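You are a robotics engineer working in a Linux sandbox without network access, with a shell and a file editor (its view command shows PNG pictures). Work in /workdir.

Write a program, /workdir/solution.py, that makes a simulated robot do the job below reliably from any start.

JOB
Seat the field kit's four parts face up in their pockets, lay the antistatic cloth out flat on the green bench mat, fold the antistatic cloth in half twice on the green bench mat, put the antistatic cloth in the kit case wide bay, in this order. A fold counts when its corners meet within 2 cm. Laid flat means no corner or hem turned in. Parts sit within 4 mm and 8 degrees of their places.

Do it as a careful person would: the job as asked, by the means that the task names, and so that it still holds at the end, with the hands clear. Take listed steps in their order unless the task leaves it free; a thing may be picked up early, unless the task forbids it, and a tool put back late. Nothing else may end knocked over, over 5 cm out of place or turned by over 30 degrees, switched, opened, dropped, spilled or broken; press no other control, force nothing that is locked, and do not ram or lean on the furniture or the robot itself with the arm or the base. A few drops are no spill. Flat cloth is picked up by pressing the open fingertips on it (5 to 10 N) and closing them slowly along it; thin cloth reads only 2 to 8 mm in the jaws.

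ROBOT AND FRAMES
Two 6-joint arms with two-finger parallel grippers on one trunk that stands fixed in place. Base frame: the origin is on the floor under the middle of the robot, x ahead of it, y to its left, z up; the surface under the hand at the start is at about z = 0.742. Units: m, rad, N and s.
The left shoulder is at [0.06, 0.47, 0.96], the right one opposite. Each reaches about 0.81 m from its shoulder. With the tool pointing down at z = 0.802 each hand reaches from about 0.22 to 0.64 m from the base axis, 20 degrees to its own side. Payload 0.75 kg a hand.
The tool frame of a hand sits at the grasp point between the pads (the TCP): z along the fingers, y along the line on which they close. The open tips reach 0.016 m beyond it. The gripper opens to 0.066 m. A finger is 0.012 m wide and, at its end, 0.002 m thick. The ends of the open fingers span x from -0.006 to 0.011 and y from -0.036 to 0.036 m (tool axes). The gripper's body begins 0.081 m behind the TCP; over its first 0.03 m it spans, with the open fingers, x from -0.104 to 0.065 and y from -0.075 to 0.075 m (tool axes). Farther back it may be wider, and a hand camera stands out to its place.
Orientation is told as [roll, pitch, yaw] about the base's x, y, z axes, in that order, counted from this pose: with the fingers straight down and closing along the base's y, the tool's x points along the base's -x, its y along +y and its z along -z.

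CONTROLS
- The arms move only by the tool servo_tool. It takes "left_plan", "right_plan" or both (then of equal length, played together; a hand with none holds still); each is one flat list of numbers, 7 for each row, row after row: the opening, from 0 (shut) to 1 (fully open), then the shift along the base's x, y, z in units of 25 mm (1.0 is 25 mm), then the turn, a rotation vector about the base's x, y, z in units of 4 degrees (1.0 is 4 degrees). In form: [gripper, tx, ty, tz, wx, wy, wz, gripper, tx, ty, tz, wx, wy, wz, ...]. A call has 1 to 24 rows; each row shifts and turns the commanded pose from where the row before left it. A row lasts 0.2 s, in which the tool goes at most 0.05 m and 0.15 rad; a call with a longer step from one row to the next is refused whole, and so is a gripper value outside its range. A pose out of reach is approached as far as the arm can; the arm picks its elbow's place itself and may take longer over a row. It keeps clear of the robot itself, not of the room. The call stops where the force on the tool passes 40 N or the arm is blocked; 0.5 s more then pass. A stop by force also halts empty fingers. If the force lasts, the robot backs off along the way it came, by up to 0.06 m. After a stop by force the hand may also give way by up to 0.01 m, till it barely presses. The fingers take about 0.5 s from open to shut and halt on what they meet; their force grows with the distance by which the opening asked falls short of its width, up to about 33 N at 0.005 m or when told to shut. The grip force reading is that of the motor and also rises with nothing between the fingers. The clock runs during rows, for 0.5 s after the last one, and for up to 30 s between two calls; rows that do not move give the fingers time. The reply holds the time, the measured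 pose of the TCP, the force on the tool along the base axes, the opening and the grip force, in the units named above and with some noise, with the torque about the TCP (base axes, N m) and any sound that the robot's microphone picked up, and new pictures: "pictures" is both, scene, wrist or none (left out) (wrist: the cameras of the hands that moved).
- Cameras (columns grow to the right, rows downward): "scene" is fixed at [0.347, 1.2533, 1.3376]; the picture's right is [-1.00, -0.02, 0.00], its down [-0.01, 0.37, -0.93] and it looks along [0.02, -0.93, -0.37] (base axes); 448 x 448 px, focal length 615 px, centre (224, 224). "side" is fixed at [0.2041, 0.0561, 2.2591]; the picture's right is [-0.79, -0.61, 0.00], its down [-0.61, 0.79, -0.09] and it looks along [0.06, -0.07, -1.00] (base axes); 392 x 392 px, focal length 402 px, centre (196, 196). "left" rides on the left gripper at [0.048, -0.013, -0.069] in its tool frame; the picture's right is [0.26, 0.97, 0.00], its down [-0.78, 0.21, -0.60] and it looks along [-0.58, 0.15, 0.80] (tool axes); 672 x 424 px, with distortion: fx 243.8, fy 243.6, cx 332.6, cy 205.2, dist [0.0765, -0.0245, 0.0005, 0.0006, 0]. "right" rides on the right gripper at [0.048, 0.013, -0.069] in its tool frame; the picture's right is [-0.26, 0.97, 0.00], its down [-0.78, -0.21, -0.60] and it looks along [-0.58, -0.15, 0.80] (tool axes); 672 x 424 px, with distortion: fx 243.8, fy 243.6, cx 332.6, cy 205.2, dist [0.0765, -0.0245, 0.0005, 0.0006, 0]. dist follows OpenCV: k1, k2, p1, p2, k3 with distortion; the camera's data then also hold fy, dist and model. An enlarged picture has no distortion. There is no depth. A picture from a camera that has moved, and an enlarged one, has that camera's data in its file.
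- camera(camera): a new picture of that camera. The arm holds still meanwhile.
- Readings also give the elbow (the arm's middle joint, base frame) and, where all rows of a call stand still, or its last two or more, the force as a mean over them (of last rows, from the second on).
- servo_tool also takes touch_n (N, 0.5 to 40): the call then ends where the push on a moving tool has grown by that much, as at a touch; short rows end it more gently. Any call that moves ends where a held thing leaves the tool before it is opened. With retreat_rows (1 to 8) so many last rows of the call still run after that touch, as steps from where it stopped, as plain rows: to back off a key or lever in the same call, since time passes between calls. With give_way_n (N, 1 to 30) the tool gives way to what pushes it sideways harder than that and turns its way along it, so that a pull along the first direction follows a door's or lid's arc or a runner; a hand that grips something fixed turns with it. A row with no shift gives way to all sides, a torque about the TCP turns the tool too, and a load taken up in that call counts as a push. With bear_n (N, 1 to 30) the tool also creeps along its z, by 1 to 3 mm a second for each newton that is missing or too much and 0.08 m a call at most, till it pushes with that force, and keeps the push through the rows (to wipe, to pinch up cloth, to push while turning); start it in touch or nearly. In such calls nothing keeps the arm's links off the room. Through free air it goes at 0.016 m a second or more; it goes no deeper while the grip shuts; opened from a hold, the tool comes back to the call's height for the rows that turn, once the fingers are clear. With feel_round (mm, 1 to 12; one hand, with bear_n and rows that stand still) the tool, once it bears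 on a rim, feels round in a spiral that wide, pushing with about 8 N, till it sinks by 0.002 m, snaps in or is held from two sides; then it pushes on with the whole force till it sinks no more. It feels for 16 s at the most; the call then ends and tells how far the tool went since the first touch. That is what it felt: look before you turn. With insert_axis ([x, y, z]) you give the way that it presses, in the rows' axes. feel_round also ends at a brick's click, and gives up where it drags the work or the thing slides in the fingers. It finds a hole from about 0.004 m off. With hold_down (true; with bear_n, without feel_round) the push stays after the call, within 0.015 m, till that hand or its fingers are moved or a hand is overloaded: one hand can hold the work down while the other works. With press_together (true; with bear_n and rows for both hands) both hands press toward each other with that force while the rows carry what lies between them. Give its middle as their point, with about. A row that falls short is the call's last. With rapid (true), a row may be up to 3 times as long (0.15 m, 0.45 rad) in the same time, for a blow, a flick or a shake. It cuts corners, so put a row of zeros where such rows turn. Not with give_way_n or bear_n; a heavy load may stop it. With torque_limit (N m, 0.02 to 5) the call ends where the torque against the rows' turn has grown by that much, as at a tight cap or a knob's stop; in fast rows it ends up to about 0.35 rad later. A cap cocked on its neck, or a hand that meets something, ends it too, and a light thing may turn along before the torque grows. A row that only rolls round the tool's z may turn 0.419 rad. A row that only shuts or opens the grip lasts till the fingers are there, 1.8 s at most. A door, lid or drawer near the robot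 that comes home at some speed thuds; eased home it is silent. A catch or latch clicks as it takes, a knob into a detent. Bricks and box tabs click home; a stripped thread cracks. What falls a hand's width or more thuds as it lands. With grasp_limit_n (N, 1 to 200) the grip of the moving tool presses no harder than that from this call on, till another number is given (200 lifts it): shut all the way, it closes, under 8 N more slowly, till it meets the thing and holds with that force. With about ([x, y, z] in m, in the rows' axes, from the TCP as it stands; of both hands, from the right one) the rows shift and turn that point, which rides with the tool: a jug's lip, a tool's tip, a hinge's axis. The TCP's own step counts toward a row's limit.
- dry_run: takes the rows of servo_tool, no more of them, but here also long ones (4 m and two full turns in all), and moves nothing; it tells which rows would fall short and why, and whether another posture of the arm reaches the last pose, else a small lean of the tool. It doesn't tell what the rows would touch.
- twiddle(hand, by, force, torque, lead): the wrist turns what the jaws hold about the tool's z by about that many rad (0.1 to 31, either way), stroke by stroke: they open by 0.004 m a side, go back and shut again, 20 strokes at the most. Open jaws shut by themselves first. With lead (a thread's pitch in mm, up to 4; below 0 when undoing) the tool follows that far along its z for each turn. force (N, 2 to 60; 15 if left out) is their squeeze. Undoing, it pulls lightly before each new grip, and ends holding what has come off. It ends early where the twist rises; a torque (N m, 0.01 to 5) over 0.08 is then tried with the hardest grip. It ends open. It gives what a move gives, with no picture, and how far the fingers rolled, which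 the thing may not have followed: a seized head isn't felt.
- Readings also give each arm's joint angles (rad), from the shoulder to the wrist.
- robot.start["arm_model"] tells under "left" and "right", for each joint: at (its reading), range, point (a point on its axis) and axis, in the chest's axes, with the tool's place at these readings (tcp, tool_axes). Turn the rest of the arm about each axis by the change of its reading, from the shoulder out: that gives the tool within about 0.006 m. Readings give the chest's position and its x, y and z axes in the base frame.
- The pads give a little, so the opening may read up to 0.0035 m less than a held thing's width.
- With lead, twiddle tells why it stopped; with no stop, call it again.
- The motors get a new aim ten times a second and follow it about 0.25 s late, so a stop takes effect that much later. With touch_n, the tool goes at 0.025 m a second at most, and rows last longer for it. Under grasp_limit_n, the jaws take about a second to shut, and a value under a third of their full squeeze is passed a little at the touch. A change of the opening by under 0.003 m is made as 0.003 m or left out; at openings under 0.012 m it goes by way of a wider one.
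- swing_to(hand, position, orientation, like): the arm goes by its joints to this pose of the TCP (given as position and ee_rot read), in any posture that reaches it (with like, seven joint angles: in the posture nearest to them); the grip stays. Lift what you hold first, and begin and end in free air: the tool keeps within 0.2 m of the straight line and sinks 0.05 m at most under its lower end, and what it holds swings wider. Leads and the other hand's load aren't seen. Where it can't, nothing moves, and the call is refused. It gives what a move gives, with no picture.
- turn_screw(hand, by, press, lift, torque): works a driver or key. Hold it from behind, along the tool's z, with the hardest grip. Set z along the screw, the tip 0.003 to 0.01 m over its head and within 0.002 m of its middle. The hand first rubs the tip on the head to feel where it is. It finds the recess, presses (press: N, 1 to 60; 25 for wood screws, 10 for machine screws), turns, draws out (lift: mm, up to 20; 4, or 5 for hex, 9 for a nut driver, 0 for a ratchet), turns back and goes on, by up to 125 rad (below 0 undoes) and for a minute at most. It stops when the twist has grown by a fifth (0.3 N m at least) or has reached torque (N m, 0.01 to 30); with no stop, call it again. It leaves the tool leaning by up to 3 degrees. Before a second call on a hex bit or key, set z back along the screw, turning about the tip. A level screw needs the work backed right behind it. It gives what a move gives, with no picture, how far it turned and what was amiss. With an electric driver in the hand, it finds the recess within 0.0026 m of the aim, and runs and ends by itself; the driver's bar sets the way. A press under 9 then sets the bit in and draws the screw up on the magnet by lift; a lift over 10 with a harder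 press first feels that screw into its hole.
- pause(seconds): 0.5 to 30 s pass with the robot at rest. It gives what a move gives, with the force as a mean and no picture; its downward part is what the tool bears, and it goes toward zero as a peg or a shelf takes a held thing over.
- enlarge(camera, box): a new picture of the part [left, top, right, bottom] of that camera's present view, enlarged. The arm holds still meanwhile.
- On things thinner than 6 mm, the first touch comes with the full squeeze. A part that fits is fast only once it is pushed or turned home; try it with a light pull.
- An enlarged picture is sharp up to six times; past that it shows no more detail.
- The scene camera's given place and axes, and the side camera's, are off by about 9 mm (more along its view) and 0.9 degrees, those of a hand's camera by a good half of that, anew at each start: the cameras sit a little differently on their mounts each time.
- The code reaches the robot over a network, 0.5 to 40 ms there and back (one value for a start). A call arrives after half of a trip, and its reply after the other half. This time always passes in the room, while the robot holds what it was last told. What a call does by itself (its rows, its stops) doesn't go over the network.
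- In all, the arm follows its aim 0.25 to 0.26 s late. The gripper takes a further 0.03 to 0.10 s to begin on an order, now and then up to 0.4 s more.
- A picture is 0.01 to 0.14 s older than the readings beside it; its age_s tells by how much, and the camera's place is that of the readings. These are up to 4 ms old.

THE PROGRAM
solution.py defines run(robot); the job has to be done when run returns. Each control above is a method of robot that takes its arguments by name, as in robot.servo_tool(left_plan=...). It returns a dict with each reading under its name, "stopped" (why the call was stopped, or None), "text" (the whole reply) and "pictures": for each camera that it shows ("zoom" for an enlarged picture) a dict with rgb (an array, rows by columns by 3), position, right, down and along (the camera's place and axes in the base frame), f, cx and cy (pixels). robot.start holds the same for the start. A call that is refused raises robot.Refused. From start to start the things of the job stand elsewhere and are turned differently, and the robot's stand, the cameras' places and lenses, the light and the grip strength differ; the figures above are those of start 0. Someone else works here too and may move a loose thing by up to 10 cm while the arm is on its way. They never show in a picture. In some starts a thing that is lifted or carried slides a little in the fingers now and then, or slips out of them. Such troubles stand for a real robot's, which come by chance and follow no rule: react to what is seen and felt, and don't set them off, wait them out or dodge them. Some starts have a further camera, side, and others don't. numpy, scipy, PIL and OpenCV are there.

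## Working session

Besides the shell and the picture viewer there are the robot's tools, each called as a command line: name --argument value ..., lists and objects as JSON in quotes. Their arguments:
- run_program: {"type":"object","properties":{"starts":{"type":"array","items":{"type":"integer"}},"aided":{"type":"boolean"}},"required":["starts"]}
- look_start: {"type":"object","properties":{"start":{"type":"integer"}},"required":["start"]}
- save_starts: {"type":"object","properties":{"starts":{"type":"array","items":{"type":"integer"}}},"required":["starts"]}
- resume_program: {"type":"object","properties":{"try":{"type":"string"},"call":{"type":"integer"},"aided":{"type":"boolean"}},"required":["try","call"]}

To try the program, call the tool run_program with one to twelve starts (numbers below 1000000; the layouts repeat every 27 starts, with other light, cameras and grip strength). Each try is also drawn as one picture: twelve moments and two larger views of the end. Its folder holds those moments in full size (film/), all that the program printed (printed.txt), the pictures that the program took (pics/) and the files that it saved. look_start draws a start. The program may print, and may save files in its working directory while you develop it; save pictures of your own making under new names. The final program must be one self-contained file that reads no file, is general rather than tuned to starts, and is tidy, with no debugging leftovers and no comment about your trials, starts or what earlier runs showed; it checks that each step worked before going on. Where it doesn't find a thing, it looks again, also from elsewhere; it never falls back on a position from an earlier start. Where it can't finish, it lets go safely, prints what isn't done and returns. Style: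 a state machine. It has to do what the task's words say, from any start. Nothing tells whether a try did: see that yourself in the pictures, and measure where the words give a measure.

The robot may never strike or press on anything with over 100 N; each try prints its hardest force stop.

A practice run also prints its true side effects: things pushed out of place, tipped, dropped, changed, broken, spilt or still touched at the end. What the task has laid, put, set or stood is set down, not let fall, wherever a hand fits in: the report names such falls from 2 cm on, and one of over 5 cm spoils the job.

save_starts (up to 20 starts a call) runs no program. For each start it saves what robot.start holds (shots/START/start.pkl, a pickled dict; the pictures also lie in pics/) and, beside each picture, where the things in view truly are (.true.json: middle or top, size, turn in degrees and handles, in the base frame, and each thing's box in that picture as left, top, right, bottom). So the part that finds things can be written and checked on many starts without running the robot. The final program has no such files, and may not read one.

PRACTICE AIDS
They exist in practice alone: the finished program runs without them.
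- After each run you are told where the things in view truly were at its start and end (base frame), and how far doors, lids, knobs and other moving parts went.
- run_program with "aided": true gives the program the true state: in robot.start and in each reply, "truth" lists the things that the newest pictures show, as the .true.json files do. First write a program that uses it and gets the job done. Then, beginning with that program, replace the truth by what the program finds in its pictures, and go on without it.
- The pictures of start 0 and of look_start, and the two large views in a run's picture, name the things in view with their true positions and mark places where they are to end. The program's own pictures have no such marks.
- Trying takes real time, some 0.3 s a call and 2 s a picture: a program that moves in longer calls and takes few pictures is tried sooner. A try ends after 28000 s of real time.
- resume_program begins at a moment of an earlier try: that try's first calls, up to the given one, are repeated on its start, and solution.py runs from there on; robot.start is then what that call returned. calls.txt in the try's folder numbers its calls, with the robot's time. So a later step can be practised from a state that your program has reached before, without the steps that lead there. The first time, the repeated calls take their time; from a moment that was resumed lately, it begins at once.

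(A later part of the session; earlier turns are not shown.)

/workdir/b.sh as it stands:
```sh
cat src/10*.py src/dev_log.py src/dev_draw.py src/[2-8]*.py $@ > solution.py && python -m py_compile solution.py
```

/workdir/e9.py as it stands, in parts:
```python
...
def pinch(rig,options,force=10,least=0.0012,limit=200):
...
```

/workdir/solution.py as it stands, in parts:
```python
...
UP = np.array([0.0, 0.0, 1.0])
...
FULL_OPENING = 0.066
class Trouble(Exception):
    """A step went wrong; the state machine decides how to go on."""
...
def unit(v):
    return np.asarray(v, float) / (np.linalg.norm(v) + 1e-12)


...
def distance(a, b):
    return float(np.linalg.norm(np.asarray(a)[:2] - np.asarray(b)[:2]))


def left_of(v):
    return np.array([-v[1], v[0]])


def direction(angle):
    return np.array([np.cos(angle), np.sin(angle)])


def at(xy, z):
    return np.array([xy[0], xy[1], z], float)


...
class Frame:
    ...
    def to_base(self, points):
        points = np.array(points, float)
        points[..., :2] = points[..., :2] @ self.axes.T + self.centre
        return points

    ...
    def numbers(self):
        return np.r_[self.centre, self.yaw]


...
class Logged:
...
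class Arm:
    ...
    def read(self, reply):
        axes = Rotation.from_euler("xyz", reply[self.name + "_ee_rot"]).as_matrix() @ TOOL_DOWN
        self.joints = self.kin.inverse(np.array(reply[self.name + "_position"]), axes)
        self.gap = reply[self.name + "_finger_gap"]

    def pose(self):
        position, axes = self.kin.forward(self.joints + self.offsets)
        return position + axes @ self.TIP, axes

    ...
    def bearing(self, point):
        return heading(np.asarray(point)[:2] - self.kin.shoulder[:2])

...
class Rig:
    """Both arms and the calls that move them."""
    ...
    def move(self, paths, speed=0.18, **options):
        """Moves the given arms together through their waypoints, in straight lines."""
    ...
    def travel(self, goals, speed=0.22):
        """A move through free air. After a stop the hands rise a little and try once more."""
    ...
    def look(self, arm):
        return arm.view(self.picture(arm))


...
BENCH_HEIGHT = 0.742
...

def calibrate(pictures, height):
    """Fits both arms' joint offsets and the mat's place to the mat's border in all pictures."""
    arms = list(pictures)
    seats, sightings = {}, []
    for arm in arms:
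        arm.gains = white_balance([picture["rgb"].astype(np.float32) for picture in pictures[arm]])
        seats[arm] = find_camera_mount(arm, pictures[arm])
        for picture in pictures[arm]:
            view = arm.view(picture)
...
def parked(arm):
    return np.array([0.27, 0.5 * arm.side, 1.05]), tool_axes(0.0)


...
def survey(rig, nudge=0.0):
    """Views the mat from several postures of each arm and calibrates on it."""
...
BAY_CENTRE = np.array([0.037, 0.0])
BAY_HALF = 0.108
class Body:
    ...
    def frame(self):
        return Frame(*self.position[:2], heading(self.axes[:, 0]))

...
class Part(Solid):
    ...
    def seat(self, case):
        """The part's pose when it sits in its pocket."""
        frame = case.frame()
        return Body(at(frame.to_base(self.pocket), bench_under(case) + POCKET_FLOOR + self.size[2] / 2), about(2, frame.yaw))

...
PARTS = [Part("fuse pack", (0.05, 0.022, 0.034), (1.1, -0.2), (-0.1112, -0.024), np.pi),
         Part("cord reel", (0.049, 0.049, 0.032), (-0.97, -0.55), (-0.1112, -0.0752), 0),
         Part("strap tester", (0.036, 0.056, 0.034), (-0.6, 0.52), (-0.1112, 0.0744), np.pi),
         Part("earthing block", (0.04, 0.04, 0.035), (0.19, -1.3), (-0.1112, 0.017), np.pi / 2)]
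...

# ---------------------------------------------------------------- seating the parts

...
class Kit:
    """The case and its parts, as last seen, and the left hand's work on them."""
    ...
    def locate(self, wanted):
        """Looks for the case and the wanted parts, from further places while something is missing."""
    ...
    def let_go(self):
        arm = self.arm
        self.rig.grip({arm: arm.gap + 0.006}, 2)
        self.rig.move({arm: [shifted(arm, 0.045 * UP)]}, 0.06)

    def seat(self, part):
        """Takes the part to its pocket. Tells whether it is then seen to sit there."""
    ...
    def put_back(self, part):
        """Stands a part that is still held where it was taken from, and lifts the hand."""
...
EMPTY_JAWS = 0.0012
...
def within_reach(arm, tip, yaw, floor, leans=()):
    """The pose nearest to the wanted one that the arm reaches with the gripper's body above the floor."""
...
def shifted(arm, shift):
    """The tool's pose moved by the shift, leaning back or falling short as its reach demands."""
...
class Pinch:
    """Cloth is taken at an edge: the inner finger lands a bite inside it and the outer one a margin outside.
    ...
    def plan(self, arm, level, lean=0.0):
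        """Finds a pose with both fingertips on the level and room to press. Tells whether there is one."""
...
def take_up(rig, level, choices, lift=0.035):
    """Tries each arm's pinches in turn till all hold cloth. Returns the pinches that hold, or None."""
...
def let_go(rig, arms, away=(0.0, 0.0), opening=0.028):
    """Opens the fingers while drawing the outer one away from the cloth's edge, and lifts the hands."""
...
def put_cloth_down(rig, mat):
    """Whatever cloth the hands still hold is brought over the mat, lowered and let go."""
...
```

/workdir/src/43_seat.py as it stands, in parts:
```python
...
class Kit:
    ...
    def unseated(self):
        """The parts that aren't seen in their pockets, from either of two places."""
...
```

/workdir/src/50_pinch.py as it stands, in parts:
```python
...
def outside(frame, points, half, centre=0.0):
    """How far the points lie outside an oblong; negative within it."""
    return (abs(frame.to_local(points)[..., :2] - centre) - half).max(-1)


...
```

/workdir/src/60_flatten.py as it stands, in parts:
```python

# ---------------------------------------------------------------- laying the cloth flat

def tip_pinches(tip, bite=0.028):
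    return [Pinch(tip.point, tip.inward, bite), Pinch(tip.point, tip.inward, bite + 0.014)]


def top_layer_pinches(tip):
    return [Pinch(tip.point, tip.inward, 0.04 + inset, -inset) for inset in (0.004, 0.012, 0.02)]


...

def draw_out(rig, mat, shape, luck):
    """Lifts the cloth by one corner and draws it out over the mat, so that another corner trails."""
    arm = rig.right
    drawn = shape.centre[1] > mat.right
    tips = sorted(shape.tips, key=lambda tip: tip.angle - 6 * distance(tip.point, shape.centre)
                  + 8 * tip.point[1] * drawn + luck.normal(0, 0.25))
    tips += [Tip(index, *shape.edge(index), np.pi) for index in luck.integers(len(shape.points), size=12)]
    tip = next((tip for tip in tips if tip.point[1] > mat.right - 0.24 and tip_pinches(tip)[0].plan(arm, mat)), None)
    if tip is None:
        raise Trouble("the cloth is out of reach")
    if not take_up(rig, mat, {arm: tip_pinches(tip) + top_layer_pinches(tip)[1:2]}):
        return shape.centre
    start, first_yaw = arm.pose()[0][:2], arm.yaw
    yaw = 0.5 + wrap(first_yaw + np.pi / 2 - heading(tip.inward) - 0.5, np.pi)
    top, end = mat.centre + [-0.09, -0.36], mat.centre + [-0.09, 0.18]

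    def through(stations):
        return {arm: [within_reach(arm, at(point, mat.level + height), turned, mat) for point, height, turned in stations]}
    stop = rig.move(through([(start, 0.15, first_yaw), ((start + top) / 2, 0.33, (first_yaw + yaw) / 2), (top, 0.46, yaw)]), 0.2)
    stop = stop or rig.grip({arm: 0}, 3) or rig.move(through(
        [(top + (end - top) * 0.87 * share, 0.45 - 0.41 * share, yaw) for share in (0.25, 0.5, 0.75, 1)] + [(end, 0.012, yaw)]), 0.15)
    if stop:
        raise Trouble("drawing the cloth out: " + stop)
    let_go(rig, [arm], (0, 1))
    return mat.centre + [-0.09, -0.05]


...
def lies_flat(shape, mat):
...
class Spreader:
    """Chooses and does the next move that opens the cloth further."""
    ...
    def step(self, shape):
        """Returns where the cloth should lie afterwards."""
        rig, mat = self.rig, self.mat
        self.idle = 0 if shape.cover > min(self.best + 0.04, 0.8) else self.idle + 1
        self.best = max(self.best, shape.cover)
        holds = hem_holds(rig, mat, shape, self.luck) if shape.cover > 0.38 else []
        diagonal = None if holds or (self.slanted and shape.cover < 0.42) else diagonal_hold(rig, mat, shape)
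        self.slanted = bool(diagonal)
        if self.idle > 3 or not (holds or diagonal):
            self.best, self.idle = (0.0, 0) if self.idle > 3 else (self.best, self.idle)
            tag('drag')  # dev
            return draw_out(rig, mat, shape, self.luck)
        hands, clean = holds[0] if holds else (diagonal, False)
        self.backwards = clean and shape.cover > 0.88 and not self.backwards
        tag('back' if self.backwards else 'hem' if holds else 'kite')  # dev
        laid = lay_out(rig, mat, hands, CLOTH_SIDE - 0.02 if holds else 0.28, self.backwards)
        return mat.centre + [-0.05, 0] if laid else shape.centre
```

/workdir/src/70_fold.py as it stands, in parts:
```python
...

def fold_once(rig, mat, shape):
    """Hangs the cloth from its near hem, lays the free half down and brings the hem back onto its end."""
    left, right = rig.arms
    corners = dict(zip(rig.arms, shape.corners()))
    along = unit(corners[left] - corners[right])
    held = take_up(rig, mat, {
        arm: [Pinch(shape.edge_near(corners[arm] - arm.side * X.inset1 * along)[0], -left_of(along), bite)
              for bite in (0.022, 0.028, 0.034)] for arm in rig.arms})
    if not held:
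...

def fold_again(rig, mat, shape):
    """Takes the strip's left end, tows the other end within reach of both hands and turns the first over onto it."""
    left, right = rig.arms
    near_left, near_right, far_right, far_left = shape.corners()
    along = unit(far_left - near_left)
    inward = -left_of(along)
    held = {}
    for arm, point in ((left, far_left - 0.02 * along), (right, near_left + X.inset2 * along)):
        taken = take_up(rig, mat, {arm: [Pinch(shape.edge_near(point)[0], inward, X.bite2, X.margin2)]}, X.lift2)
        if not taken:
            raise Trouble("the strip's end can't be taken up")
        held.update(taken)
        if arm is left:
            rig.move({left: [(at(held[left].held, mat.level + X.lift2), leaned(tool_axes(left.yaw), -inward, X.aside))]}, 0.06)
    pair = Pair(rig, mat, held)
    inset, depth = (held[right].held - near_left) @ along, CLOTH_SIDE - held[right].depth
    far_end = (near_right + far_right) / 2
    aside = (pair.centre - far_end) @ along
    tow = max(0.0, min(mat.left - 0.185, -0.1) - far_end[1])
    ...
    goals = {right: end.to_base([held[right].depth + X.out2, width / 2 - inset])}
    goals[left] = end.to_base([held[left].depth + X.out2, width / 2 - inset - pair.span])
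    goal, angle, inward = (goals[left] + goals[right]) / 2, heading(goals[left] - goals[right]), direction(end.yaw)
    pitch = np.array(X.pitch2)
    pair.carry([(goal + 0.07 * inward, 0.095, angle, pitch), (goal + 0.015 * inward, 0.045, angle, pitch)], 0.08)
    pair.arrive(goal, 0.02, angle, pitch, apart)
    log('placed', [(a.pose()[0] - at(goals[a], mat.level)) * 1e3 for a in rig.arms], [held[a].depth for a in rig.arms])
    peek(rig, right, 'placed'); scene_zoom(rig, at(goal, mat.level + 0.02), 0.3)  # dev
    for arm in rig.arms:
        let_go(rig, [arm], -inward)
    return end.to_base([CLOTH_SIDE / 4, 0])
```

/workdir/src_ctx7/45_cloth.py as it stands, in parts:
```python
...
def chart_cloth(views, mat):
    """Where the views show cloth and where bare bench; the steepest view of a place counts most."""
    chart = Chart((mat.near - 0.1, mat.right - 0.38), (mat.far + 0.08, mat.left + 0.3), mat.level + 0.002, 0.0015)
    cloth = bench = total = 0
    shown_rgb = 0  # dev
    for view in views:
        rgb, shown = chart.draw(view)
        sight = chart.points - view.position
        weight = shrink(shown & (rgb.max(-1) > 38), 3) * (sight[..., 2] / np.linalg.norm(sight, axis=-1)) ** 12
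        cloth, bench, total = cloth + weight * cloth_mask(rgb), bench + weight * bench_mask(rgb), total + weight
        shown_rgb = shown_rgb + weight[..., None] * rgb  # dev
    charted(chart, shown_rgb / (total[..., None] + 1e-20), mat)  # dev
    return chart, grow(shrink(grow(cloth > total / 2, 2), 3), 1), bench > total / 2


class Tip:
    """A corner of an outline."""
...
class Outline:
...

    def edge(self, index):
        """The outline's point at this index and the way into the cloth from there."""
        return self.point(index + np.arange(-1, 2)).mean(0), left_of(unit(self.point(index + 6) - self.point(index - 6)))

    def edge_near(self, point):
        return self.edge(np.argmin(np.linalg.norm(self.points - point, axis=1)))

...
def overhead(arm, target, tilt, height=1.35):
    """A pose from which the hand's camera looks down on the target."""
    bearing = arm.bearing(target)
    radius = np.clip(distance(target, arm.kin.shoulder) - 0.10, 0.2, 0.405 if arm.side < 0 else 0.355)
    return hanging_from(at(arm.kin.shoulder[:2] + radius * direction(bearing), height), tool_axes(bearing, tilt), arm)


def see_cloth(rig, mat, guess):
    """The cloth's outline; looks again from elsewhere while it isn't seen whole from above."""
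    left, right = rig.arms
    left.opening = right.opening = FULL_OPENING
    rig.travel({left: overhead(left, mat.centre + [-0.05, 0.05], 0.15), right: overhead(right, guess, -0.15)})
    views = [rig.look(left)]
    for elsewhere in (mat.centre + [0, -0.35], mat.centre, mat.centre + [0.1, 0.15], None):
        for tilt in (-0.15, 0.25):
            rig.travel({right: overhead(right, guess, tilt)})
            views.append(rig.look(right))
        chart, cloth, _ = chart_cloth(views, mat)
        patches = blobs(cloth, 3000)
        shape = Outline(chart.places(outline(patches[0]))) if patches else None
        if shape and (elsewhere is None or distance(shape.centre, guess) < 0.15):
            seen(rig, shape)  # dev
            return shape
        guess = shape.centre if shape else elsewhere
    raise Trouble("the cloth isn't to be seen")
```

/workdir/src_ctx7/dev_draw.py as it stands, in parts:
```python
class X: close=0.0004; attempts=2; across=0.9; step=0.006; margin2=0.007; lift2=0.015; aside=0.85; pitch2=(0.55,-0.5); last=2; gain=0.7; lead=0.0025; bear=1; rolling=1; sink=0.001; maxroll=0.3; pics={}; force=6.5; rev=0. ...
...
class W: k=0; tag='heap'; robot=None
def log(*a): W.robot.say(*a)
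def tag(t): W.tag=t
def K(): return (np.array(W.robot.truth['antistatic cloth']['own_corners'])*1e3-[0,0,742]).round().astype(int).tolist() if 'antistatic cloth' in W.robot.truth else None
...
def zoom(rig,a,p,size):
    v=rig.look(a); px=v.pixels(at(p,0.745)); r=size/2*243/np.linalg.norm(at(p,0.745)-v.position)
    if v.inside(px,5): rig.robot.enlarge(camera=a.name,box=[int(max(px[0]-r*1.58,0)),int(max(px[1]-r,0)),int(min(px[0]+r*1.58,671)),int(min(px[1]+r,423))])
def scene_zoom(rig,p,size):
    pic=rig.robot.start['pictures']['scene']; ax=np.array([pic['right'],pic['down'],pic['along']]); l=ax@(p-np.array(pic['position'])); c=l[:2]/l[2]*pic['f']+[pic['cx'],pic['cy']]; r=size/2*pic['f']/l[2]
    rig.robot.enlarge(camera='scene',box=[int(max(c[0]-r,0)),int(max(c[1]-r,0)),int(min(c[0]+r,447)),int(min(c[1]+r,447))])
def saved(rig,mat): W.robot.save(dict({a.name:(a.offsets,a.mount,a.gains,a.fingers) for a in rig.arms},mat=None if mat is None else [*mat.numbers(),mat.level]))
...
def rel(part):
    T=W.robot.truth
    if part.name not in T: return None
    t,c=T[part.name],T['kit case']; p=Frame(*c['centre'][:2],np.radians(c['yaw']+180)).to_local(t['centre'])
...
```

```bash
cd /workdir; python - <<'E'
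def sub(f,a,b,n=1):
    s=open(f).read(); assert s.count(a)>=1,(f,a); open(f,'w').write(s.replace(a,b) if n==0 else s.replace(a,b,n))
f='src/60_flatten.py'
s=open(f).read(); a=s.index("def draw_out"); b=s.index("    start, first_yaw")
s=s[:a]+'''def outlying_tip(rig, mat, shape, luck):
    """A corner that sticks out of the heap and that the right hand can take."""
    drawn = shape.centre[1] > mat.right
    tips = sorted(shape.tips, key=lambda tip: tip.angle - 6 * distance(tip.point, shape.centre)
                  + 8 * tip.point[1] * drawn + luck.normal(0, 0.25))
    tips += [Tip(index, *shape.edge(index), np.pi) for index in luck.integers(len(shape.points), size=12)]
    return next((tip for tip in tips if tip.point[1] > mat.right - 0.24 and tip_pinches(tip)[0].plan(rig.right, mat)), None)


def fetch_back(rig, mat, shape, luck):
    """Cloth that lies beyond the right hand's reach is lifted by the left and laid on the mat."""
    arm = rig.left
    spots = shape.centre + luck.normal(0, 0.03, (30, 2))
    pinches = [Pinch(spot, left_of(direction(arm.bearing(spot))), 0.05, -0.005) for spot in spots if shape.holds(spot)]
    if not take_up(rig, mat, {arm: [pinch for pinch in pinches if pinch.plan(arm, mat)][:3]}):
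        raise Trouble("the cloth can't be taken up")
    start, end = arm.pose()[0][:2], mat.centre + [-0.1, 0.02]
    if rig.move({arm: [within_reach(arm, at(point, mat.level + height), arm.yaw, mat) for point, height in
                       ((start, 0.15), (start, 0.33), (end + [0, 0.06], 0.33), (end + [0, 0.03], 0.15), (end, 0.03))]}, 0.15):
        raise Trouble("the cloth is caught")
    let_go(rig, [arm])
    return end


def draw_out(rig, mat, tip, pinches):
    """Lifts the cloth by one corner and draws it out over the mat, so that another corner trails."""
    arm = rig.right
    if not take_up(rig, mat, {arm: pinches}):
        return tip.point
'''+s[b:]
s=s.replace('''            return draw_out(rig, mat, shape, self.luck)
''','''            tip = outlying_tip(rig, mat, shape, self.luck)
            if tip is None:
                return fetch_back(rig, mat, shape, self.luck)
            return draw_out(rig, mat, tip, tip_pinches(tip) + top_layer_pinches(tip)[1:2])
''')
s=s.replace('''        rig, mat = self.rig, self.mat
        self.idle =''','''        rig, mat = self.rig, self.mat
        if shape.points[:, 1].max() > mat.left + 0.08:
            return fetch_back(rig, mat, shape, self.luck)
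        self.idle =''')
s+='''
    def unfold(self, shape):
        """Opens a poor fold by lifting the top layer at its open corner."""
        self.best, self.idle, self.backwards = 0.0, 0, False
        tip = min(shape.tips, key=lambda tip: distance(tip.point, shape.corners()[1]))
        tag('unfold')  # dev
        return draw_out(self.rig, self.mat, tip, top_layer_pinches(tip))
'''
open(f,'w').write(s)
f='src/45_cloth.py'
sub(f,'''    def edge(self, index):''','''    def holds(self, point):
        return cv2.pointPolygonTest(self.points.astype(np.float32), (float(point[0]), float(point[1])), False) > 0

    def edge(self, index):''')
sub(f,'''    rig.travel({left: overhead(left, mat.centre + [-0.05, 0.05], 0.15), right: overhead(right, guess, -0.15)})
    views = [rig.look(left)]
''','''    rig.travel({left: overhead(left, mat.centre + [-0.05, 0.05], 0.15), right: overhead(right, guess, -0.15)})
    views = [rig.look(left)]
    if guess[1] > mat.left:
        rig.travel({left: overhead(left, guess, 0.1)})
        views.append(rig.look(left))
''')
sub(f,"(mat.far + 0.08, mat.left + 0.3)","(mat.far + 0.08, mat.left + 0.33)")
f='src/70_fold.py'
s=open(f).read(); a=s.index("    held = {}\n    for arm, point in ((left, far_left"); b=s.index("        if not taken:")
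s=s[:a]+'''    held = {}
    for arm, point, bite, layers in ((left, far_left - 0.02 * along, X.biteM, 1), (right, near_left + X.inset2 * along, X.bite2, 2)):
        edge = shape.edge_near(point)[0]
        taken = take_up(rig, mat, {arm: [Pinch(edge, inward, bite + more, X.margin2, layers) for more in (0, 0.006)]}, X.lift2)
'''+s[b:]
s=s.replace("    for arm in rig.arms:\n        let_go(rig, [arm], -inward)\n","    let_go(rig, [left], -inward)\n    let_go(rig, [right], -inward)\n")
s+='''

def stow(rig, mat, shape):
    """Takes the packet by its closed corner and draws it low over the case's rim into the bay."""
    arm = rig.left
    corners = shape.corners()
    inward = unit(corners[1] - corners[3])
    edge = shape.edge_near(corners[3])[0]
    held = take_up(rig, mat, {arm: [Pinch(edge, inward, bite, 0.008, 4) for bite in (X.biteC, X.biteC + 0.008)]})
    if not held:
        raise Trouble("the packet can't be taken up")
    start, bay = held[arm].held, mat.case.to_base(BAY_CENTRE)
    diagonal = direction(mat.case.yaw + np.pi / 4)
    goal = bay + diagonal * (distance(start, corners.mean(0)) + 0.004)
    stations = [(start + 0.03 * unit(goal - start), X.high * 0.7), (start + 0.09 * direction(X.way), X.high), (goal - 0.09 * diagonal, X.high),
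                (goal - 0.03 * diagonal, 0.055), (goal, 0.022)]
    for point, height in stations:
        if rig.move({arm: [within_reach(arm, at(point, mat.level + height), arm.yaw, mat)]}, 0.08) or arm.gap < EMPTY_JAWS:
            raise Trouble("the packet didn't come along")
        scene_zoom(rig, arm.pose()[0] - 0.04 * UP - at(0.05 * diagonal, 0), 0.33); log('stow', K())  # dev
    let_go(rig, [arm], 0.3 * diagonal, 0.02)
    return bay
'''
open(f,'w').write(s)
f='src/dev_draw.py'
s=open(f).read().split('\n'); i=[k for k,l in enumerate(s) if l.startswith('class X')][0]
s[i]="class X: close=0.0004; attempts=2; across=0.9; step=0.006; margin2=0.007; lift2=0.015; aside=0.85; pitch2=(0.45,-0.85); lead=0.0025; sink=0.001; maxroll=0.3; pics={}; force=6.5; rev=0.7; pitch1=0.6; thick=0.002; inset1=0.025; out1=-0.003; inset2=0.035; bite2=0.03; biteM=0.022; out2=0.0; over=0.0006; biteC=0.036; high=0.1; way=1.0; parts=1; cycles=1"
open(f,'w').write('\n'.join(s))
E
cat > src/80_job.py <<'E'


# ---------------------------------------------------------------- the state machine

class Job:
    """Each state does or checks one step and returns the next state. After trouble the hands let go and look anew."""

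    MOST_VISITS = {"calibrate": 4, "seat_part": 14, "check_kit": 6, "spread": 70, "fold_once": 10, "fold_again": 9, "stow": 5}
    STEPS = ("seating the parts", "laying the cloth flat", "folding it once", "folding it again", "stowing it")

    def __init__(self, robot):
        self.robot, self.rig = robot, Rig(robot)
        self.mat = self.kit = self.spreader = self.shape = self.guess = None
        self.loose, self.steps_done, self.visits = list(PARTS), 0, {}

    def run(self):
        state = self.calibrate
        while state:
            name = state.__name__
            self.visits[name] = self.visits.get(name, 0) + 1
            if self.visits[name] > self.MOST_VISITS.get(name, 80):
                break
            log('STATE', name)
            try:
                state = state()
            except (Trouble, self.robot.Refused) as trouble:
                print("%s: %s" % (name, str(trouble)[:70]))
                log('TROUBLE', trouble)
                state = self.recover(state)
        self.clear_hands()
        print("not done: " + ", ".join(self.STEPS[self.steps_done:]) if self.steps_done < len(self.STEPS) else "done")

    def recover(self, state):
        """Sets down what the hands hold. Returns the state that takes a fresh look."""
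        at_kit = state in (self.seat_part, self.check_kit)
        try:
            if at_kit:
                self.kit.put_back(self.loose[0] if self.loose else None)
            elif self.mat:
                put_cloth_down(self.rig, self.mat)
        except (Trouble, self.robot.Refused) as trouble:
            print("letting go: %s" % trouble)
        return state if at_kit or not self.mat else self.check_cloth

    def clear_hands(self):
        for arm in self.rig.arms:
            arm.opening = FULL_OPENING
            if arm.pose()[0][2] < BENCH_HEIGHT + 0.12:
                self.rig.move({arm: [shifted(arm, 0.1 * UP)]})
            self.rig.move({arm: [parked(arm)]})

    def calibrate(self):
        self.mat = survey(self.rig, 0.15 * np.sin(2 * (self.visits["calibrate"] - 1)))
        self.kit, self.spreader = Kit(self.rig, self.mat), Spreader(self.rig, self.mat)
        self.guess = self.mat.centre + [-0.03, -0.35]
        W.mat = self.mat; log('mat', self.mat.numbers(), self.mat.level)  # dev
        return self.seat_part

    def seat_part(self):
        self.kit.locate(self.loose)
        if self.kit.seat(self.loose[0]):
            self.loose.pop(0)
        return self.seat_part if self.loose else self.check_kit

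    def check_kit(self):
        self.loose = self.kit.unseated()
        self.mat.case = self.kit.case.frame()
        W.hist.append('P%d' % self.visits.get('seat_part', 0)); log('KIT', [rel(p) for p in PARTS])  # dev
        if self.loose:
            return self.seat_part
        self.steps_done = max(self.steps_done, 1)
        return self.check_cloth

    def check_cloth(self):
        """Goes on from the furthest step that the cloth's shape bears out."""
        shape = self.shape = see_cloth(self.rig, self.mat, self.guess)
        self.guess = shape.centre
        report(self)  # dev
        if self.steps_done >= 4 and is_packet(shape):
            if lies_in_bay(shape, self.mat):
                self.steps_done = 5
                return None
            return self.stow if shape.centre[1] < self.mat.left - 0.05 else None
        if self.steps_done == 3 and is_strip(shape):
            return self.fold_again
        folded, self.steps_done = self.steps_done >= 3 and shape.cover < 0.6, 1
        if shape.cover > 0.8 and lies_flat(shape, self.mat):
            self.steps_done = 2
            return self.fold_once
        return self.unfold if folded and shape.centre[1] < self.mat.left - 0.05 else self.spread

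    def spread(self):
        self.guess = self.spreader.step(self.shape)
        return self.check_cloth

    def unfold(self):
        self.guess = self.spreader.unfold(self.shape)
        return self.check_cloth

    def fold_once(self):
        tag('fold1')  # dev
        self.guess, self.steps_done = fold_once(self.rig, self.mat, self.shape), 3
        tag('F1')  # dev
        return self.check_cloth

    def fold_again(self):
        tag('fold2')  # dev
        self.guess, self.steps_done = fold_again(self.rig, self.mat, self.shape), 4
        tag('F2')  # dev
        return self.check_cloth

    def stow(self):
        tag('stow')  # dev
        self.guess = stow(self.rig, self.mat, self.shape)
        tag('ST')  # dev
        return self.check_cloth


def run(robot):
    Job(robot).run()
E
cat >> src/70_fold.py <<'E'


def is_strip(shape):
    return 0.42 < shape.cover < 0.56


def is_packet(shape):
    return 0.2 < shape.cover < 0.33


def lies_in_bay(shape, mat):
    log('bay?', outside(mat.case, shape.points, BAY_HALF, BAY_CENTRE).max())
    return outside(mat.case, shape.points, BAY_HALF, BAY_CENTRE).max() < 0.008
E
cat >> src/dev_draw.py <<'E'
def report(job):
    sh,rig=job.shape,job.rig
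    if W.tag in('F1','F2','ST'):
        sp=spread(); W.hist.append('%s:%s'%(W.tag,sp and (sp[:2] if W.tag=='F1' else sp[-1]))); log('RES',W.tag,K(),(sh.corners()*1e3).round().astype(int).tolist(),round(sh.cover,3))
        if W.tag!='F1': scene_zoom(rig,at(sh.centre,job.mat.level+0.02),0.3)
        zoom(rig,rig.left if W.tag=='ST' else rig.right,sh.centre,0.4 if W.tag=='F1' else 0.3)
    else: W.hist.append(W.tag[0]+'%d'%min(sh.cover*10,9))
E
cat > j1m.py <<'E'
def run(robot):
    import traceback
    W.robot=robot=Logged(robot); W.hist=[]; W.mat=None; job=Job(robot); setup(job)
    try: job.run()
    except Exception as e: log(traceback.format_exc()); W.hist.append('EXC '+repr(e)[:90])
    print(round(robot.t),*W.hist); saved(job.rig,W.mat)
def setup(job):
    job.MOST_VISITS=dict(job.MOST_VISITS,spread=14,fold_once=2,fold_again=2,stow=1)
E
sh b.sh j1m.py; python -m pyflakes solution.py 2>/dev/null | head
```

```text
(no output)
```

```bash
cd /workdir; cat > chk.py <<'E'
import ast,builtins,sys,symtable
src=open('solution.py').read(); top=symtable.symtable(src,'s','exec'); G={s.get_name() for s in top.get_symbols() if s.is_assigned() or s.is_imported() or s.is_namespace()}|set(dir(builtins))
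used=set()
def walk(t):
    for s in t.get_symbols():
        if s.is_referenced() and (s.is_global() or t is top):
            used.add(s.get_name())
            if s.get_name() not in G: print('undefined',s.get_name(),'in',t.get_name())
    for c in t.get_children(): walk(c)
walk(top); print('unused:',sorted(G-set(dir(builtins))-used))
attrs={n.attr for n in ast.walk(ast.parse(src)) if isinstance(n,ast.Attribute) and isinstance(n.value,ast.Name) and n.value.id=='X'}
ns={}
for l in src.split('\n'):
    if l.startswith('class X'): exec(l,ns); print('X missing',attrs-set(vars(ns['X'])))
E
python chk.py
```

```text
undefined resumed in run
unused: ['PRESS_ON_CLOTH', 'guarded', 'run']
X missing set()
```

run_program --starts '[1,2,4,6,8,10,13,17]' --aided true

```text
start 1: the program ran to its end; ended at 677 s after 657 calls; force stops 0; side effects: none; picture: runs/051_start1/film.png
truly, at the start (base frame, m): strap tester middle [0.32, 0.3, 0.757], turned -81.0 degrees; earthing block middle [0.301, 0.394, 0.759], turned -101.0 degrees; fuse pack middle [0.426, 0.458, 0.757], turned -155.0 degrees; cord reel middle [0.305, 0.181, 0.756], turned -57.0 degrees; antistatic cloth middle [0.409, -0.445, 0.758], its own corners [[0.301, -0.461, 0.741], [0.378, -0.381, 0.741], [0.504, -0.503, 0.741], [0.391, -0.55, 0.741]], 28% lying open; green bench mat top [0.5, -0.09, 0.742], turned -90.0 degrees; kit case wide bay top [0.565, 0.272, 0.744], turned -90.0 degrees; kit case middle [0.528, 0.272, 0.753], turned -180.0 degrees
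truly, at the end (base frame, m): strap tester middle [0.415, 0.347, 0.765], turned 0.0 degrees; earthing block middle [0.415, 0.289, 0.767], turned -90.0 degrees; fuse pack middle [0.415, 0.247, 0.765], turned 180.0 degrees; cord reel middle [0.417, 0.196, 0.764], turned -13.0 degrees; antistatic cloth middle [0.572, 0.291, 0.75], its own corners [[0.484, 0.208, 0.745], [0.501, 0.21, 0.747], [0.501, 0.19, 0.745], [0.602, 0.324, 0.76]], 27% lying open; green bench mat top [0.5, -0.09, 0.742], turned -90.0 degrees; kit case wide bay top [0.564, 0.272, 0.744], turned -90.0 degrees; red tape gun middle [0.484, 0.595, 0.769], turned 8.0 degrees; kit case middle [0.527, 0.272, 0.753], turned 180.0 degrees
truly, parts that move: shipping carton right wall turns from 90 (shut) to 0 (open) degrees: 2 at the start, 2 to 2 on the way, 2 at the end; shipping carton right bottom flap turns from 90 (shut) to 0 (open) degrees: -0 at the start, -0 to -0 on the way, -0 at the end; shipping carton right top flap turns from 90 (shut) to 0 (open) degrees: -0 at the start, -0 to -0 on the way, -0 at the end; shipping carton back wall turns from 90 (shut) to 0 (open) degrees: 178 at the start, 178 to 178 on the way, 178 at the end; shipping carton back bottom flap turns from 90 (shut) to 0 (open) degrees: 0 at the start, 0 to 0 on the way, 0 at the end; shipping carton back top flap turns from 90 (shut) to 0 (open) degrees: 0 at the start, 0 to 0 on the way, 0 at the end
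not done: stowing it
677 P4 h2 d4 h8 h9 F1:[16, 22] F2:187 ST:168

start 2: the program ran to its end; ended at 736 s after 700 calls; force stops 0; side effects: none; picture: runs/051_start2/film.png
truly, at the start (base frame, m): strap tester middle [0.313, 0.196, 0.757], turned -91.0 degrees; earthing block middle [0.319, 0.262, 0.759], turned -102.0 degrees; fuse pack middle [0.322, 0.364, 0.757], turned -17.0 degrees; cord reel middle [0.324, 0.123, 0.756], turned -177.0 degrees; antistatic cloth middle [0.459, -0.562, 0.759], its own corners [[0.342, -0.554, 0.741], [0.458, -0.497, 0.741], [0.519, -0.65, 0.741], [0.407, -0.664, 0.741]], 28% lying open; green bench mat top [0.501, -0.14, 0.742], turned -90.0 degrees; kit case wide bay top [0.565, 0.222, 0.744], turned -90.0 degrees; kit case middle [0.528, 0.222, 0.753], turned -180.0 degrees
truly, at the end (base frame, m): strap tester middle [0.408, 0.302, 0.765], turned -1.0 degrees; earthing block middle [0.407, 0.244, 0.767], turned -91.0 degrees; fuse pack middle [0.408, 0.202, 0.765], turned -1.0 degrees; cord reel middle [0.405, 0.152, 0.764], turned -126.0 degrees; antistatic cloth middle [0.55, 0.238, 0.75], its own corners [[0.467, 0.146, 0.751], [0.487, 0.185, 0.776], [0.466, 0.166, 0.745], [0.468, 0.175, 0.749]], 26% lying open; green bench mat top [0.501, -0.14, 0.742], turned -90.0 degrees; kit case wide bay top [0.556, 0.224, 0.744], turned -91.0 degrees; red tape gun middle [0.484, 0.545, 0.769], turned 8.0 degrees; shipping carton right wall middle [0.425, 0.755, 0.744], turned to 2.0 degrees (shut 90.0, open 0.0)
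truly, parts that move: shipping carton right bottom flap turns from 90 (shut) to 0 (open) degrees: -0 at the start, -0 to -0 on the way, -0 at the end; shipping carton back bottom flap turns from 90 (shut) to 0 (open) degrees: 0 at the start, 0 to 0 on the way, 0 at the end; shipping carton right wall turns from 90 (shut) to 0 (open) degrees: 2 at the start, 2 to 2 on the way, 2 at the end; shipping carton back wall turns from 90 (shut) to 0 (open) degrees: 178 at the start, 178 to 178 on the way, 178 at the end; shipping carton right top flap turns from 90 (shut) to 0 (open) degrees: -0 at the start, -0 to -0 on the way, -0 at the end
done
736 P4 h2 d3 k5 h8 b9 F1:[11, 41] F2:54 ST:50

start 4: the program ran to its end; ended at 780 s after 678 calls; force stops 0; side effects: none; picture: runs/051_start4/film.png
truly, at the start (base frame, m): strap tester middle [0.316, 0.225, 0.757], turned 111.0 degrees; earthing block middle [0.443, 0.462, 0.759], turned -124.0 degrees; fuse pack middle [0.331, 0.481, 0.757], turned 179.0 degrees; cord reel middle [0.303, 0.305, 0.756], turned 123.0 degrees; antistatic cloth middle [0.511, -0.452, 0.757], its own corners [[0.38, -0.437, 0.741], [0.513, -0.388, 0.741], [0.569, -0.545, 0.741], [0.492, -0.563, 0.741]], 27% lying open; green bench mat top [0.5, -0.09, 0.742], turned -90.0 degrees; kit case wide bay top [0.565, 0.272, 0.744], turned -90.0 degrees; kit case middle [0.528, 0.272, 0.753], turned -180.0 degrees
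truly, at the end (base frame, m): strap tester middle [0.417, 0.346, 0.765], turned 180.0 degrees; earthing block middle [0.417, 0.288, 0.767], turned -90.0 degrees; fuse pack middle [0.417, 0.246, 0.765], turned -180.0 degrees; cord reel middle [0.417, 0.197, 0.764], turned 159.0 degrees; antistatic cloth middle [0.572, 0.28, 0.749], its own corners [[0.508, 0.182, 0.757], [0.561, 0.31, 0.75], [0.499, 0.185, 0.745], [0.506, 0.201, 0.747]], 27% lying open; green bench mat top [0.5, -0.09, 0.742], turned -90.0 degrees; kit case wide bay top [0.566, 0.271, 0.744], turned -90.0 degrees; red tape gun middle [0.484, 0.595, 0.769], turned 8.0 degrees
truly, parts that move: shipping carton right bottom flap turns from 90 (shut) to 0 (open) degrees: -0 at the start, -0 to -0 on the way, -0 at the end; shipping carton right wall turns from 90 (shut) to 0 (open) degrees: 2 at the start, 2 to 2 on the way, 2 at the end; shipping carton back bottom flap turns from 90 (shut) to 0 (open) degrees: 0 at the start, 0 to 0 on the way, 0 at the end; shipping carton back wall turns from 90 (shut) to 0 (open) degrees: 178 at the start, 178 to 178 on the way, 178 at the end; shipping carton right top flap turns from 90 (shut) to 0 (open) degrees: -0 at the start, -0 to -0 on the way, -0 at the end; shipping carton back top flap turns from 90 (shut) to 0 (open) degrees: 0 at the start, 0 to 0 on the way, 0 at the end
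fold_once: the cloth slipped out of a hand
done
780 P4 h2 d3 k6 h9 h9 f5 h9 h9 F1:[10, 12] F2:203 ST:140

start 6: the program ran to its end; ended at 686 s after 614 calls; force stops 0; side effects: none; picture: runs/051_start6/film.png
truly, at the start (base frame, m): strap tester middle [0.332, 0.243, 0.757], turned -79.0 degrees; earthing block middle [0.342, 0.456, 0.759], turned -86.0 degrees; fuse pack middle [0.33, 0.336, 0.757], turned 78.0 degrees; cord reel middle [0.292, 0.161, 0.756], turned -112.0 degrees; antistatic cloth middle [0.527, -0.446, 0.757], its own corners [[0.412, -0.397, 0.741], [0.543, -0.384, 0.741], [0.57, -0.532, 0.741], [0.463, -0.55, 0.743]], 29% lying open; green bench mat top [0.5, -0.09, 0.742], turned -90.0 degrees; kit case wide bay top [0.565, 0.272, 0.744], turned -90.0 degrees; kit case middle [0.528, 0.272, 0.753], turned -180.0 degrees
truly, at the end (base frame, m): strap tester middle [0.417, 0.347, 0.765], turned 0.0 degrees; earthing block middle [0.416, 0.289, 0.767], turned -90.0 degrees; fuse pack middle [0.417, 0.247, 0.765], turned 180.0 degrees; cord reel middle [0.418, 0.197, 0.764], turned -57.0 degrees; antistatic cloth middle [0.572, 0.271, 0.749], its own corners [[0.512, 0.164, 0.756], [0.499, 0.192, 0.761], [0.511, 0.179, 0.745], [0.485, 0.213, 0.757]], 26% lying open; green bench mat top [0.5, -0.09, 0.742], turned -90.0 degrees; kit case wide bay top [0.565, 0.272, 0.744], turned -90.0 degrees; red tape gun middle [0.484, 0.595, 0.769], turned 8.0 degrees
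truly, parts that move: shipping carton right bottom flap turns from 90 (shut) to 0 (open) degrees: -0 at the start, -0 to -0 on the way, -0 at the end; shipping carton right wall turns from 90 (shut) to 0 (open) degrees: 2 at the start, 2 to 2 on the way, 2 at the end; shipping carton back bottom flap turns from 90 (shut) to 0 (open) degrees: 0 at the start, 0 to 0 on the way, 0 at the end; shipping carton back wall turns from 90 (shut) to 0 (open) degrees: 178 at the start, 178 to 178 on the way, 178 at the end; shipping carton right top flap turns from 90 (shut) to 0 (open) degrees: -0 at the start, -0 to -0 on the way, -0 at the end; shipping carton back top flap turns from 90 (shut) to 0 (open) degrees: 0 at the start, 0 to 0 on the way, 0 at the end
seat_part: the fuse pack isn't where it was
done
686 P5 h2 d4 h9 b8 h9 F1:[29, 47] F2:50 ST:56

start 8: the program ran to its end; ended at 747 s after 726 calls; force stops 0; side effects: none; picture: runs/051_start8/film.png
truly, at the start (base frame, m): strap tester middle [0.319, 0.242, 0.757], turned -68.0 degrees; earthing block middle [0.305, 0.331, 0.759], turned 131.0 degrees; fuse pack middle [0.354, 0.471, 0.757], turned 96.0 degrees; cord reel middle [0.298, 0.161, 0.756], turned 58.0 degrees; antistatic cloth middle [0.493, -0.432, 0.758], its own corners [[0.383, -0.421, 0.741], [0.474, -0.371, 0.743], [0.561, -0.511, 0.741], [0.467, -0.517, 0.763]], 25% lying open; green bench mat top [0.5, -0.09, 0.742], turned -90.0 degrees; kit case wide bay top [0.565, 0.272, 0.744], turned -90.0 degrees; kit case middle [0.528, 0.272, 0.753], turned -180.0 degrees
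truly, at the end (base frame, m): strap tester middle [0.412, 0.349, 0.765], turned -1.0 degrees; earthing block middle [0.412, 0.29, 0.767], turned 178.0 degrees; fuse pack middle [0.41, 0.249, 0.765], turned 179.0 degrees; cord reel middle [0.409, 0.199, 0.764], turned 102.0 degrees; antistatic cloth middle [0.566, 0.269, 0.75], its own corners [[0.501, 0.182, 0.751], [0.546, 0.153, 0.769], [0.484, 0.282, 0.75], [0.532, 0.163, 0.752]], 27% lying open; green bench mat top [0.5, -0.09, 0.742], turned -90.0 degrees; kit case wide bay top [0.56, 0.272, 0.744], turned -91.0 degrees; red tape gun middle [0.484, 0.595, 0.769], turned 8.0 degrees
truly, parts that move: shipping carton right bottom flap turns from 90 (shut) to 0 (open) degrees: -0 at the start, -0 to -0 on the way, -0 at the end; shipping carton right wall turns from 90 (shut) to 0 (open) degrees: 2 at the start, 2 to 2 on the way, 2 at the end; shipping carton back bottom flap turns from 90 (shut) to 0 (open) degrees: 0 at the start, 0 to 0 on the way, 0 at the end; shipping carton back wall turns from 90 (shut) to 0 (open) degrees: 178 at the start, 178 to 178 on the way, 178 at the end; shipping carton right top flap turns from 90 (shut) to 0 (open) degrees: -0 at the start, -0 to -0 on the way, -0 at the end; shipping carton back top flap turns from 90 (shut) to 0 (open) degrees: 0 at the start, 0 to 0 on the way, 0 at the end
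not done: stowing it
747 P4 h2 d3 d4 k3 d3 h9 F1:[6, 22] F2:177 ST:144

start 10: the program ran to its end; ended at 469 s after 548 calls; force stops 0; side effects: none; picture: runs/051_start10/film.png
truly, at the start (base frame, m): strap tester middle [0.31, 0.347, 0.757], turned 80.0 degrees; earthing block middle [0.334, 0.473, 0.759], turned 82.0 degrees; fuse pack middle [0.463, 0.44, 0.757], turned 136.0 degrees; cord reel middle [0.316, 0.174, 0.756], turned 153.0 degrees; antistatic cloth middle [0.469, -0.418, 0.756], its own corners [[0.344, -0.394, 0.741], [0.481, -0.368, 0.741], [0.533, -0.514, 0.741], [0.419, -0.506, 0.741]], 29% lying open; green bench mat top [0.5, -0.09, 0.742], turned -90.0 degrees; kit case wide bay top [0.565, 0.272, 0.744], turned -90.0 degrees; kit case middle [0.528, 0.272, 0.753], turned -180.0 degrees
truly, at the end (base frame, m): strap tester middle [0.31, 0.347, 0.757], turned 80.0 degrees; earthing block middle [0.334, 0.473, 0.759], turned 82.0 degrees; fuse pack middle [0.43, 0.52, 0.757], turned 153.0 degrees; cord reel middle [0.316, 0.174, 0.756], turned 153.0 degrees; antistatic cloth middle [0.469, -0.418, 0.756], its own corners [[0.344, -0.394, 0.741], [0.481, -0.368, 0.741], [0.533, -0.514, 0.741], [0.419, -0.506, 0.741]], 29% lying open; green bench mat top [0.5, -0.09, 0.742], turned -90.0 degrees; kit case wide bay top [0.573, 0.423, 0.744], turned -70.0 degrees; red tape gun middle [0.497, 0.591, 0.776], turned 12.0 degrees; kit case middle [0.538, 0.411, 0.753], turned -160.0 degrees
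truly, parts that move: shipping carton right bottom flap turns from 90 (shut) to 0 (open) degrees: -0 at the start, -0 to -0 on the way, -0 at the end; shipping carton right wall turns from 90 (shut) to 0 (open) degrees: 2 at the start, 2 to 2 on the way, 2 at the end; shipping carton back bottom flap turns from 90 (shut) to 0 (open) degrees: 0 at the start, 0 to 0 on the way, 0 at the end; shipping carton back wall turns from 90 (shut) to 0 (open) degrees: 178 at the start, 178 to 178 on the way, 178 at the end; shipping carton right top flap turns from 90 (shut) to 0 (open) degrees: -0 at the start, -0 to -0 on the way, -0 at the end; shipping carton back top flap turns from 90 (shut) to 0 (open) degrees: 0 at the start, 0 to 0 on the way, 0 at the end; shipping carton front top flap turns from 90 (shut) to 0 (open) degrees: 0 at the start, 0 to 0 on the way, 0 at the end
seat_part: the fuse pack won't go into its pocket
seat_part: the fuse pack isn't where it was
seat_part: the case or a part isn't to be seen
seat_part: the case or a part isn't to be seen
seat_part: the case or a part isn't to be seen
seat_part: the case or a part isn't to be seen
seat_part: the case or a part isn't to be seen
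seat_part: the case or a part isn't to be seen
seat_part: the case or a part isn't to be seen
seat_part: the case or a part isn't to be seen
seat_part: the case or a part isn't to be seen
seat_part: the case or a part isn't to be seen
seat_part: the case or a part isn't to be seen
seat_part: the case or a part isn't to be seen
not done: seating the parts, laying the cloth flat, folding it once, folding it again, stowing it
469

start 13: the program ran to its end; ended at 1353 s after 1660 calls; force stops 0; side effects: none; picture: runs/051_start13/film.png
truly, at the start (base frame, m): strap tester middle [0.31, 0.242, 0.757], turned -88.0 degrees; earthing block middle [0.332, 0.414, 0.759], turned -90.0 degrees; fuse pack middle [0.299, 0.345, 0.757], turned -122.0 degrees; cord reel middle [0.316, 0.172, 0.756], turned -90.0 degrees; antistatic cloth middle [0.479, -0.472, 0.757], its own corners [[0.373, -0.464, 0.741], [0.496, -0.429, 0.741], [0.531, -0.574, 0.741], [0.437, -0.572, 0.747]], 28% lying open; green bench mat top [0.501, -0.09, 0.742], turned -90.0 degrees; kit case wide bay top [0.565, 0.272, 0.744], turned -90.0 degrees; kit case middle [0.528, 0.272, 0.753], turned -180.0 degrees
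truly, at the end (base frame, m): strap tester middle [0.407, 0.343, 0.777], turned -49.0 degrees; earthing block middle [0.332, 0.414, 0.759], turned -90.0 degrees; fuse pack middle [0.416, 0.249, 0.765], turned 179.0 degrees; cord reel middle [0.417, 0.199, 0.764], turned 19.0 degrees; antistatic cloth middle [0.479, -0.472, 0.757], its own corners [[0.373, -0.464, 0.741], [0.496, -0.429, 0.741], [0.531, -0.574, 0.741], [0.437, -0.572, 0.747]], 28% lying open; green bench mat top [0.501, -0.09, 0.742], turned -90.0 degrees; kit case wide bay top [0.564, 0.273, 0.744], turned -90.0 degrees; red tape gun middle [0.484, 0.595, 0.769], turned 8.0 degrees; kit case middle [0.528, 0.273, 0.753], turned 180.0 degrees
seat_part: the cord reel slipped out of the fingers
seat_part: the cord reel won't go into its pocket
seat_part: the cord reel won't go into its pocket
seat_part: the cord reel won't go into its pocket
seat_part: the cord reel won't go into its pocket
seat_part: the cord reel isn't where it was
seat_part: the cord reel won't go into its pocket
seat_part: the cord reel won't go into its pocket
seat_part: the strap tester slipped out of the fingers
not done: seating the parts, laying the cloth flat, folding it once, folding it again, stowing it
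1353

start 17: the program ran to its end; ended at 992 s after 904 calls; force stops 1, the hardest at 40 N; side effects: none; picture: runs/051_start17/film.png
truly, at the start (base frame, m): strap tester middle [0.313, 0.3, 0.757], turned -85.0 degrees; earthing block middle [0.413, 0.451, 0.759], turned -77.0 degrees; fuse pack middle [0.301, 0.373, 0.757], turned -8.0 degrees; cord reel middle [0.312, 0.185, 0.756], turned -99.0 degrees; antistatic cloth middle [0.45, -0.503, 0.758], its own corners [[0.319, -0.489, 0.741], [0.443, -0.444, 0.741], [0.526, -0.598, 0.741], [0.433, -0.604, 0.741]], 27% lying open; green bench mat top [0.5, -0.09, 0.742], turned -90.0 degrees; kit case wide bay top [0.565, 0.272, 0.744], turned -90.0 degrees; kit case middle [0.528, 0.272, 0.753], turned -180.0 degrees
truly, at the end (base frame, m): strap tester middle [0.412, 0.347, 0.765], turned -178.0 degrees; earthing block middle [0.412, 0.291, 0.767], turned -89.0 degrees; fuse pack middle [0.413, 0.249, 0.765], turned 1.0 degrees; cord reel middle [0.415, 0.199, 0.764], turned -53.0 degrees; antistatic cloth middle [0.562, 0.283, 0.749], its own corners [[0.491, 0.193, 0.762], [0.486, 0.211, 0.757], [0.468, 0.205, 0.745], [0.49, 0.219, 0.748]], 28% lying open; green bench mat top [0.5, -0.09, 0.742], turned -90.0 degrees; kit case wide bay top [0.561, 0.276, 0.744], turned -89.0 degrees; red tape gun middle [0.484, 0.595, 0.769], turned 8.0 degrees
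truly, parts that move: shipping carton right bottom flap turns from 90 (shut) to 0 (open) degrees: -0 at the start, -0 to -0 on the way, -0 at the end; shipping carton right wall turns from 90 (shut) to 0 (open) degrees: 2 at the start, 2 to 2 on the way, 2 at the end; shipping carton right top flap turns from 90 (shut) to 0 (open) degrees: -0 at the start, -0 to -0 on the way, -0 at the end; shipping carton back wall turns from 90 (shut) to 0 (open) degrees: 178 at the start, 178 to 178 on the way, 178 at the end; shipping carton back bottom flap turns from 90 (shut) to 0 (open) degrees: 0 at the start, 0 to 0 on the way, 0 at the end; shipping carton back top flap turns from 90 (shut) to 0 (open) degrees: 0 at the start, 0 to 0 on the way, 0 at the end
done
992 P4 P5 P6 P7 h2 d3 k4 k5 h9 b9 F1:[14, 16] F2:35 ST:31
```

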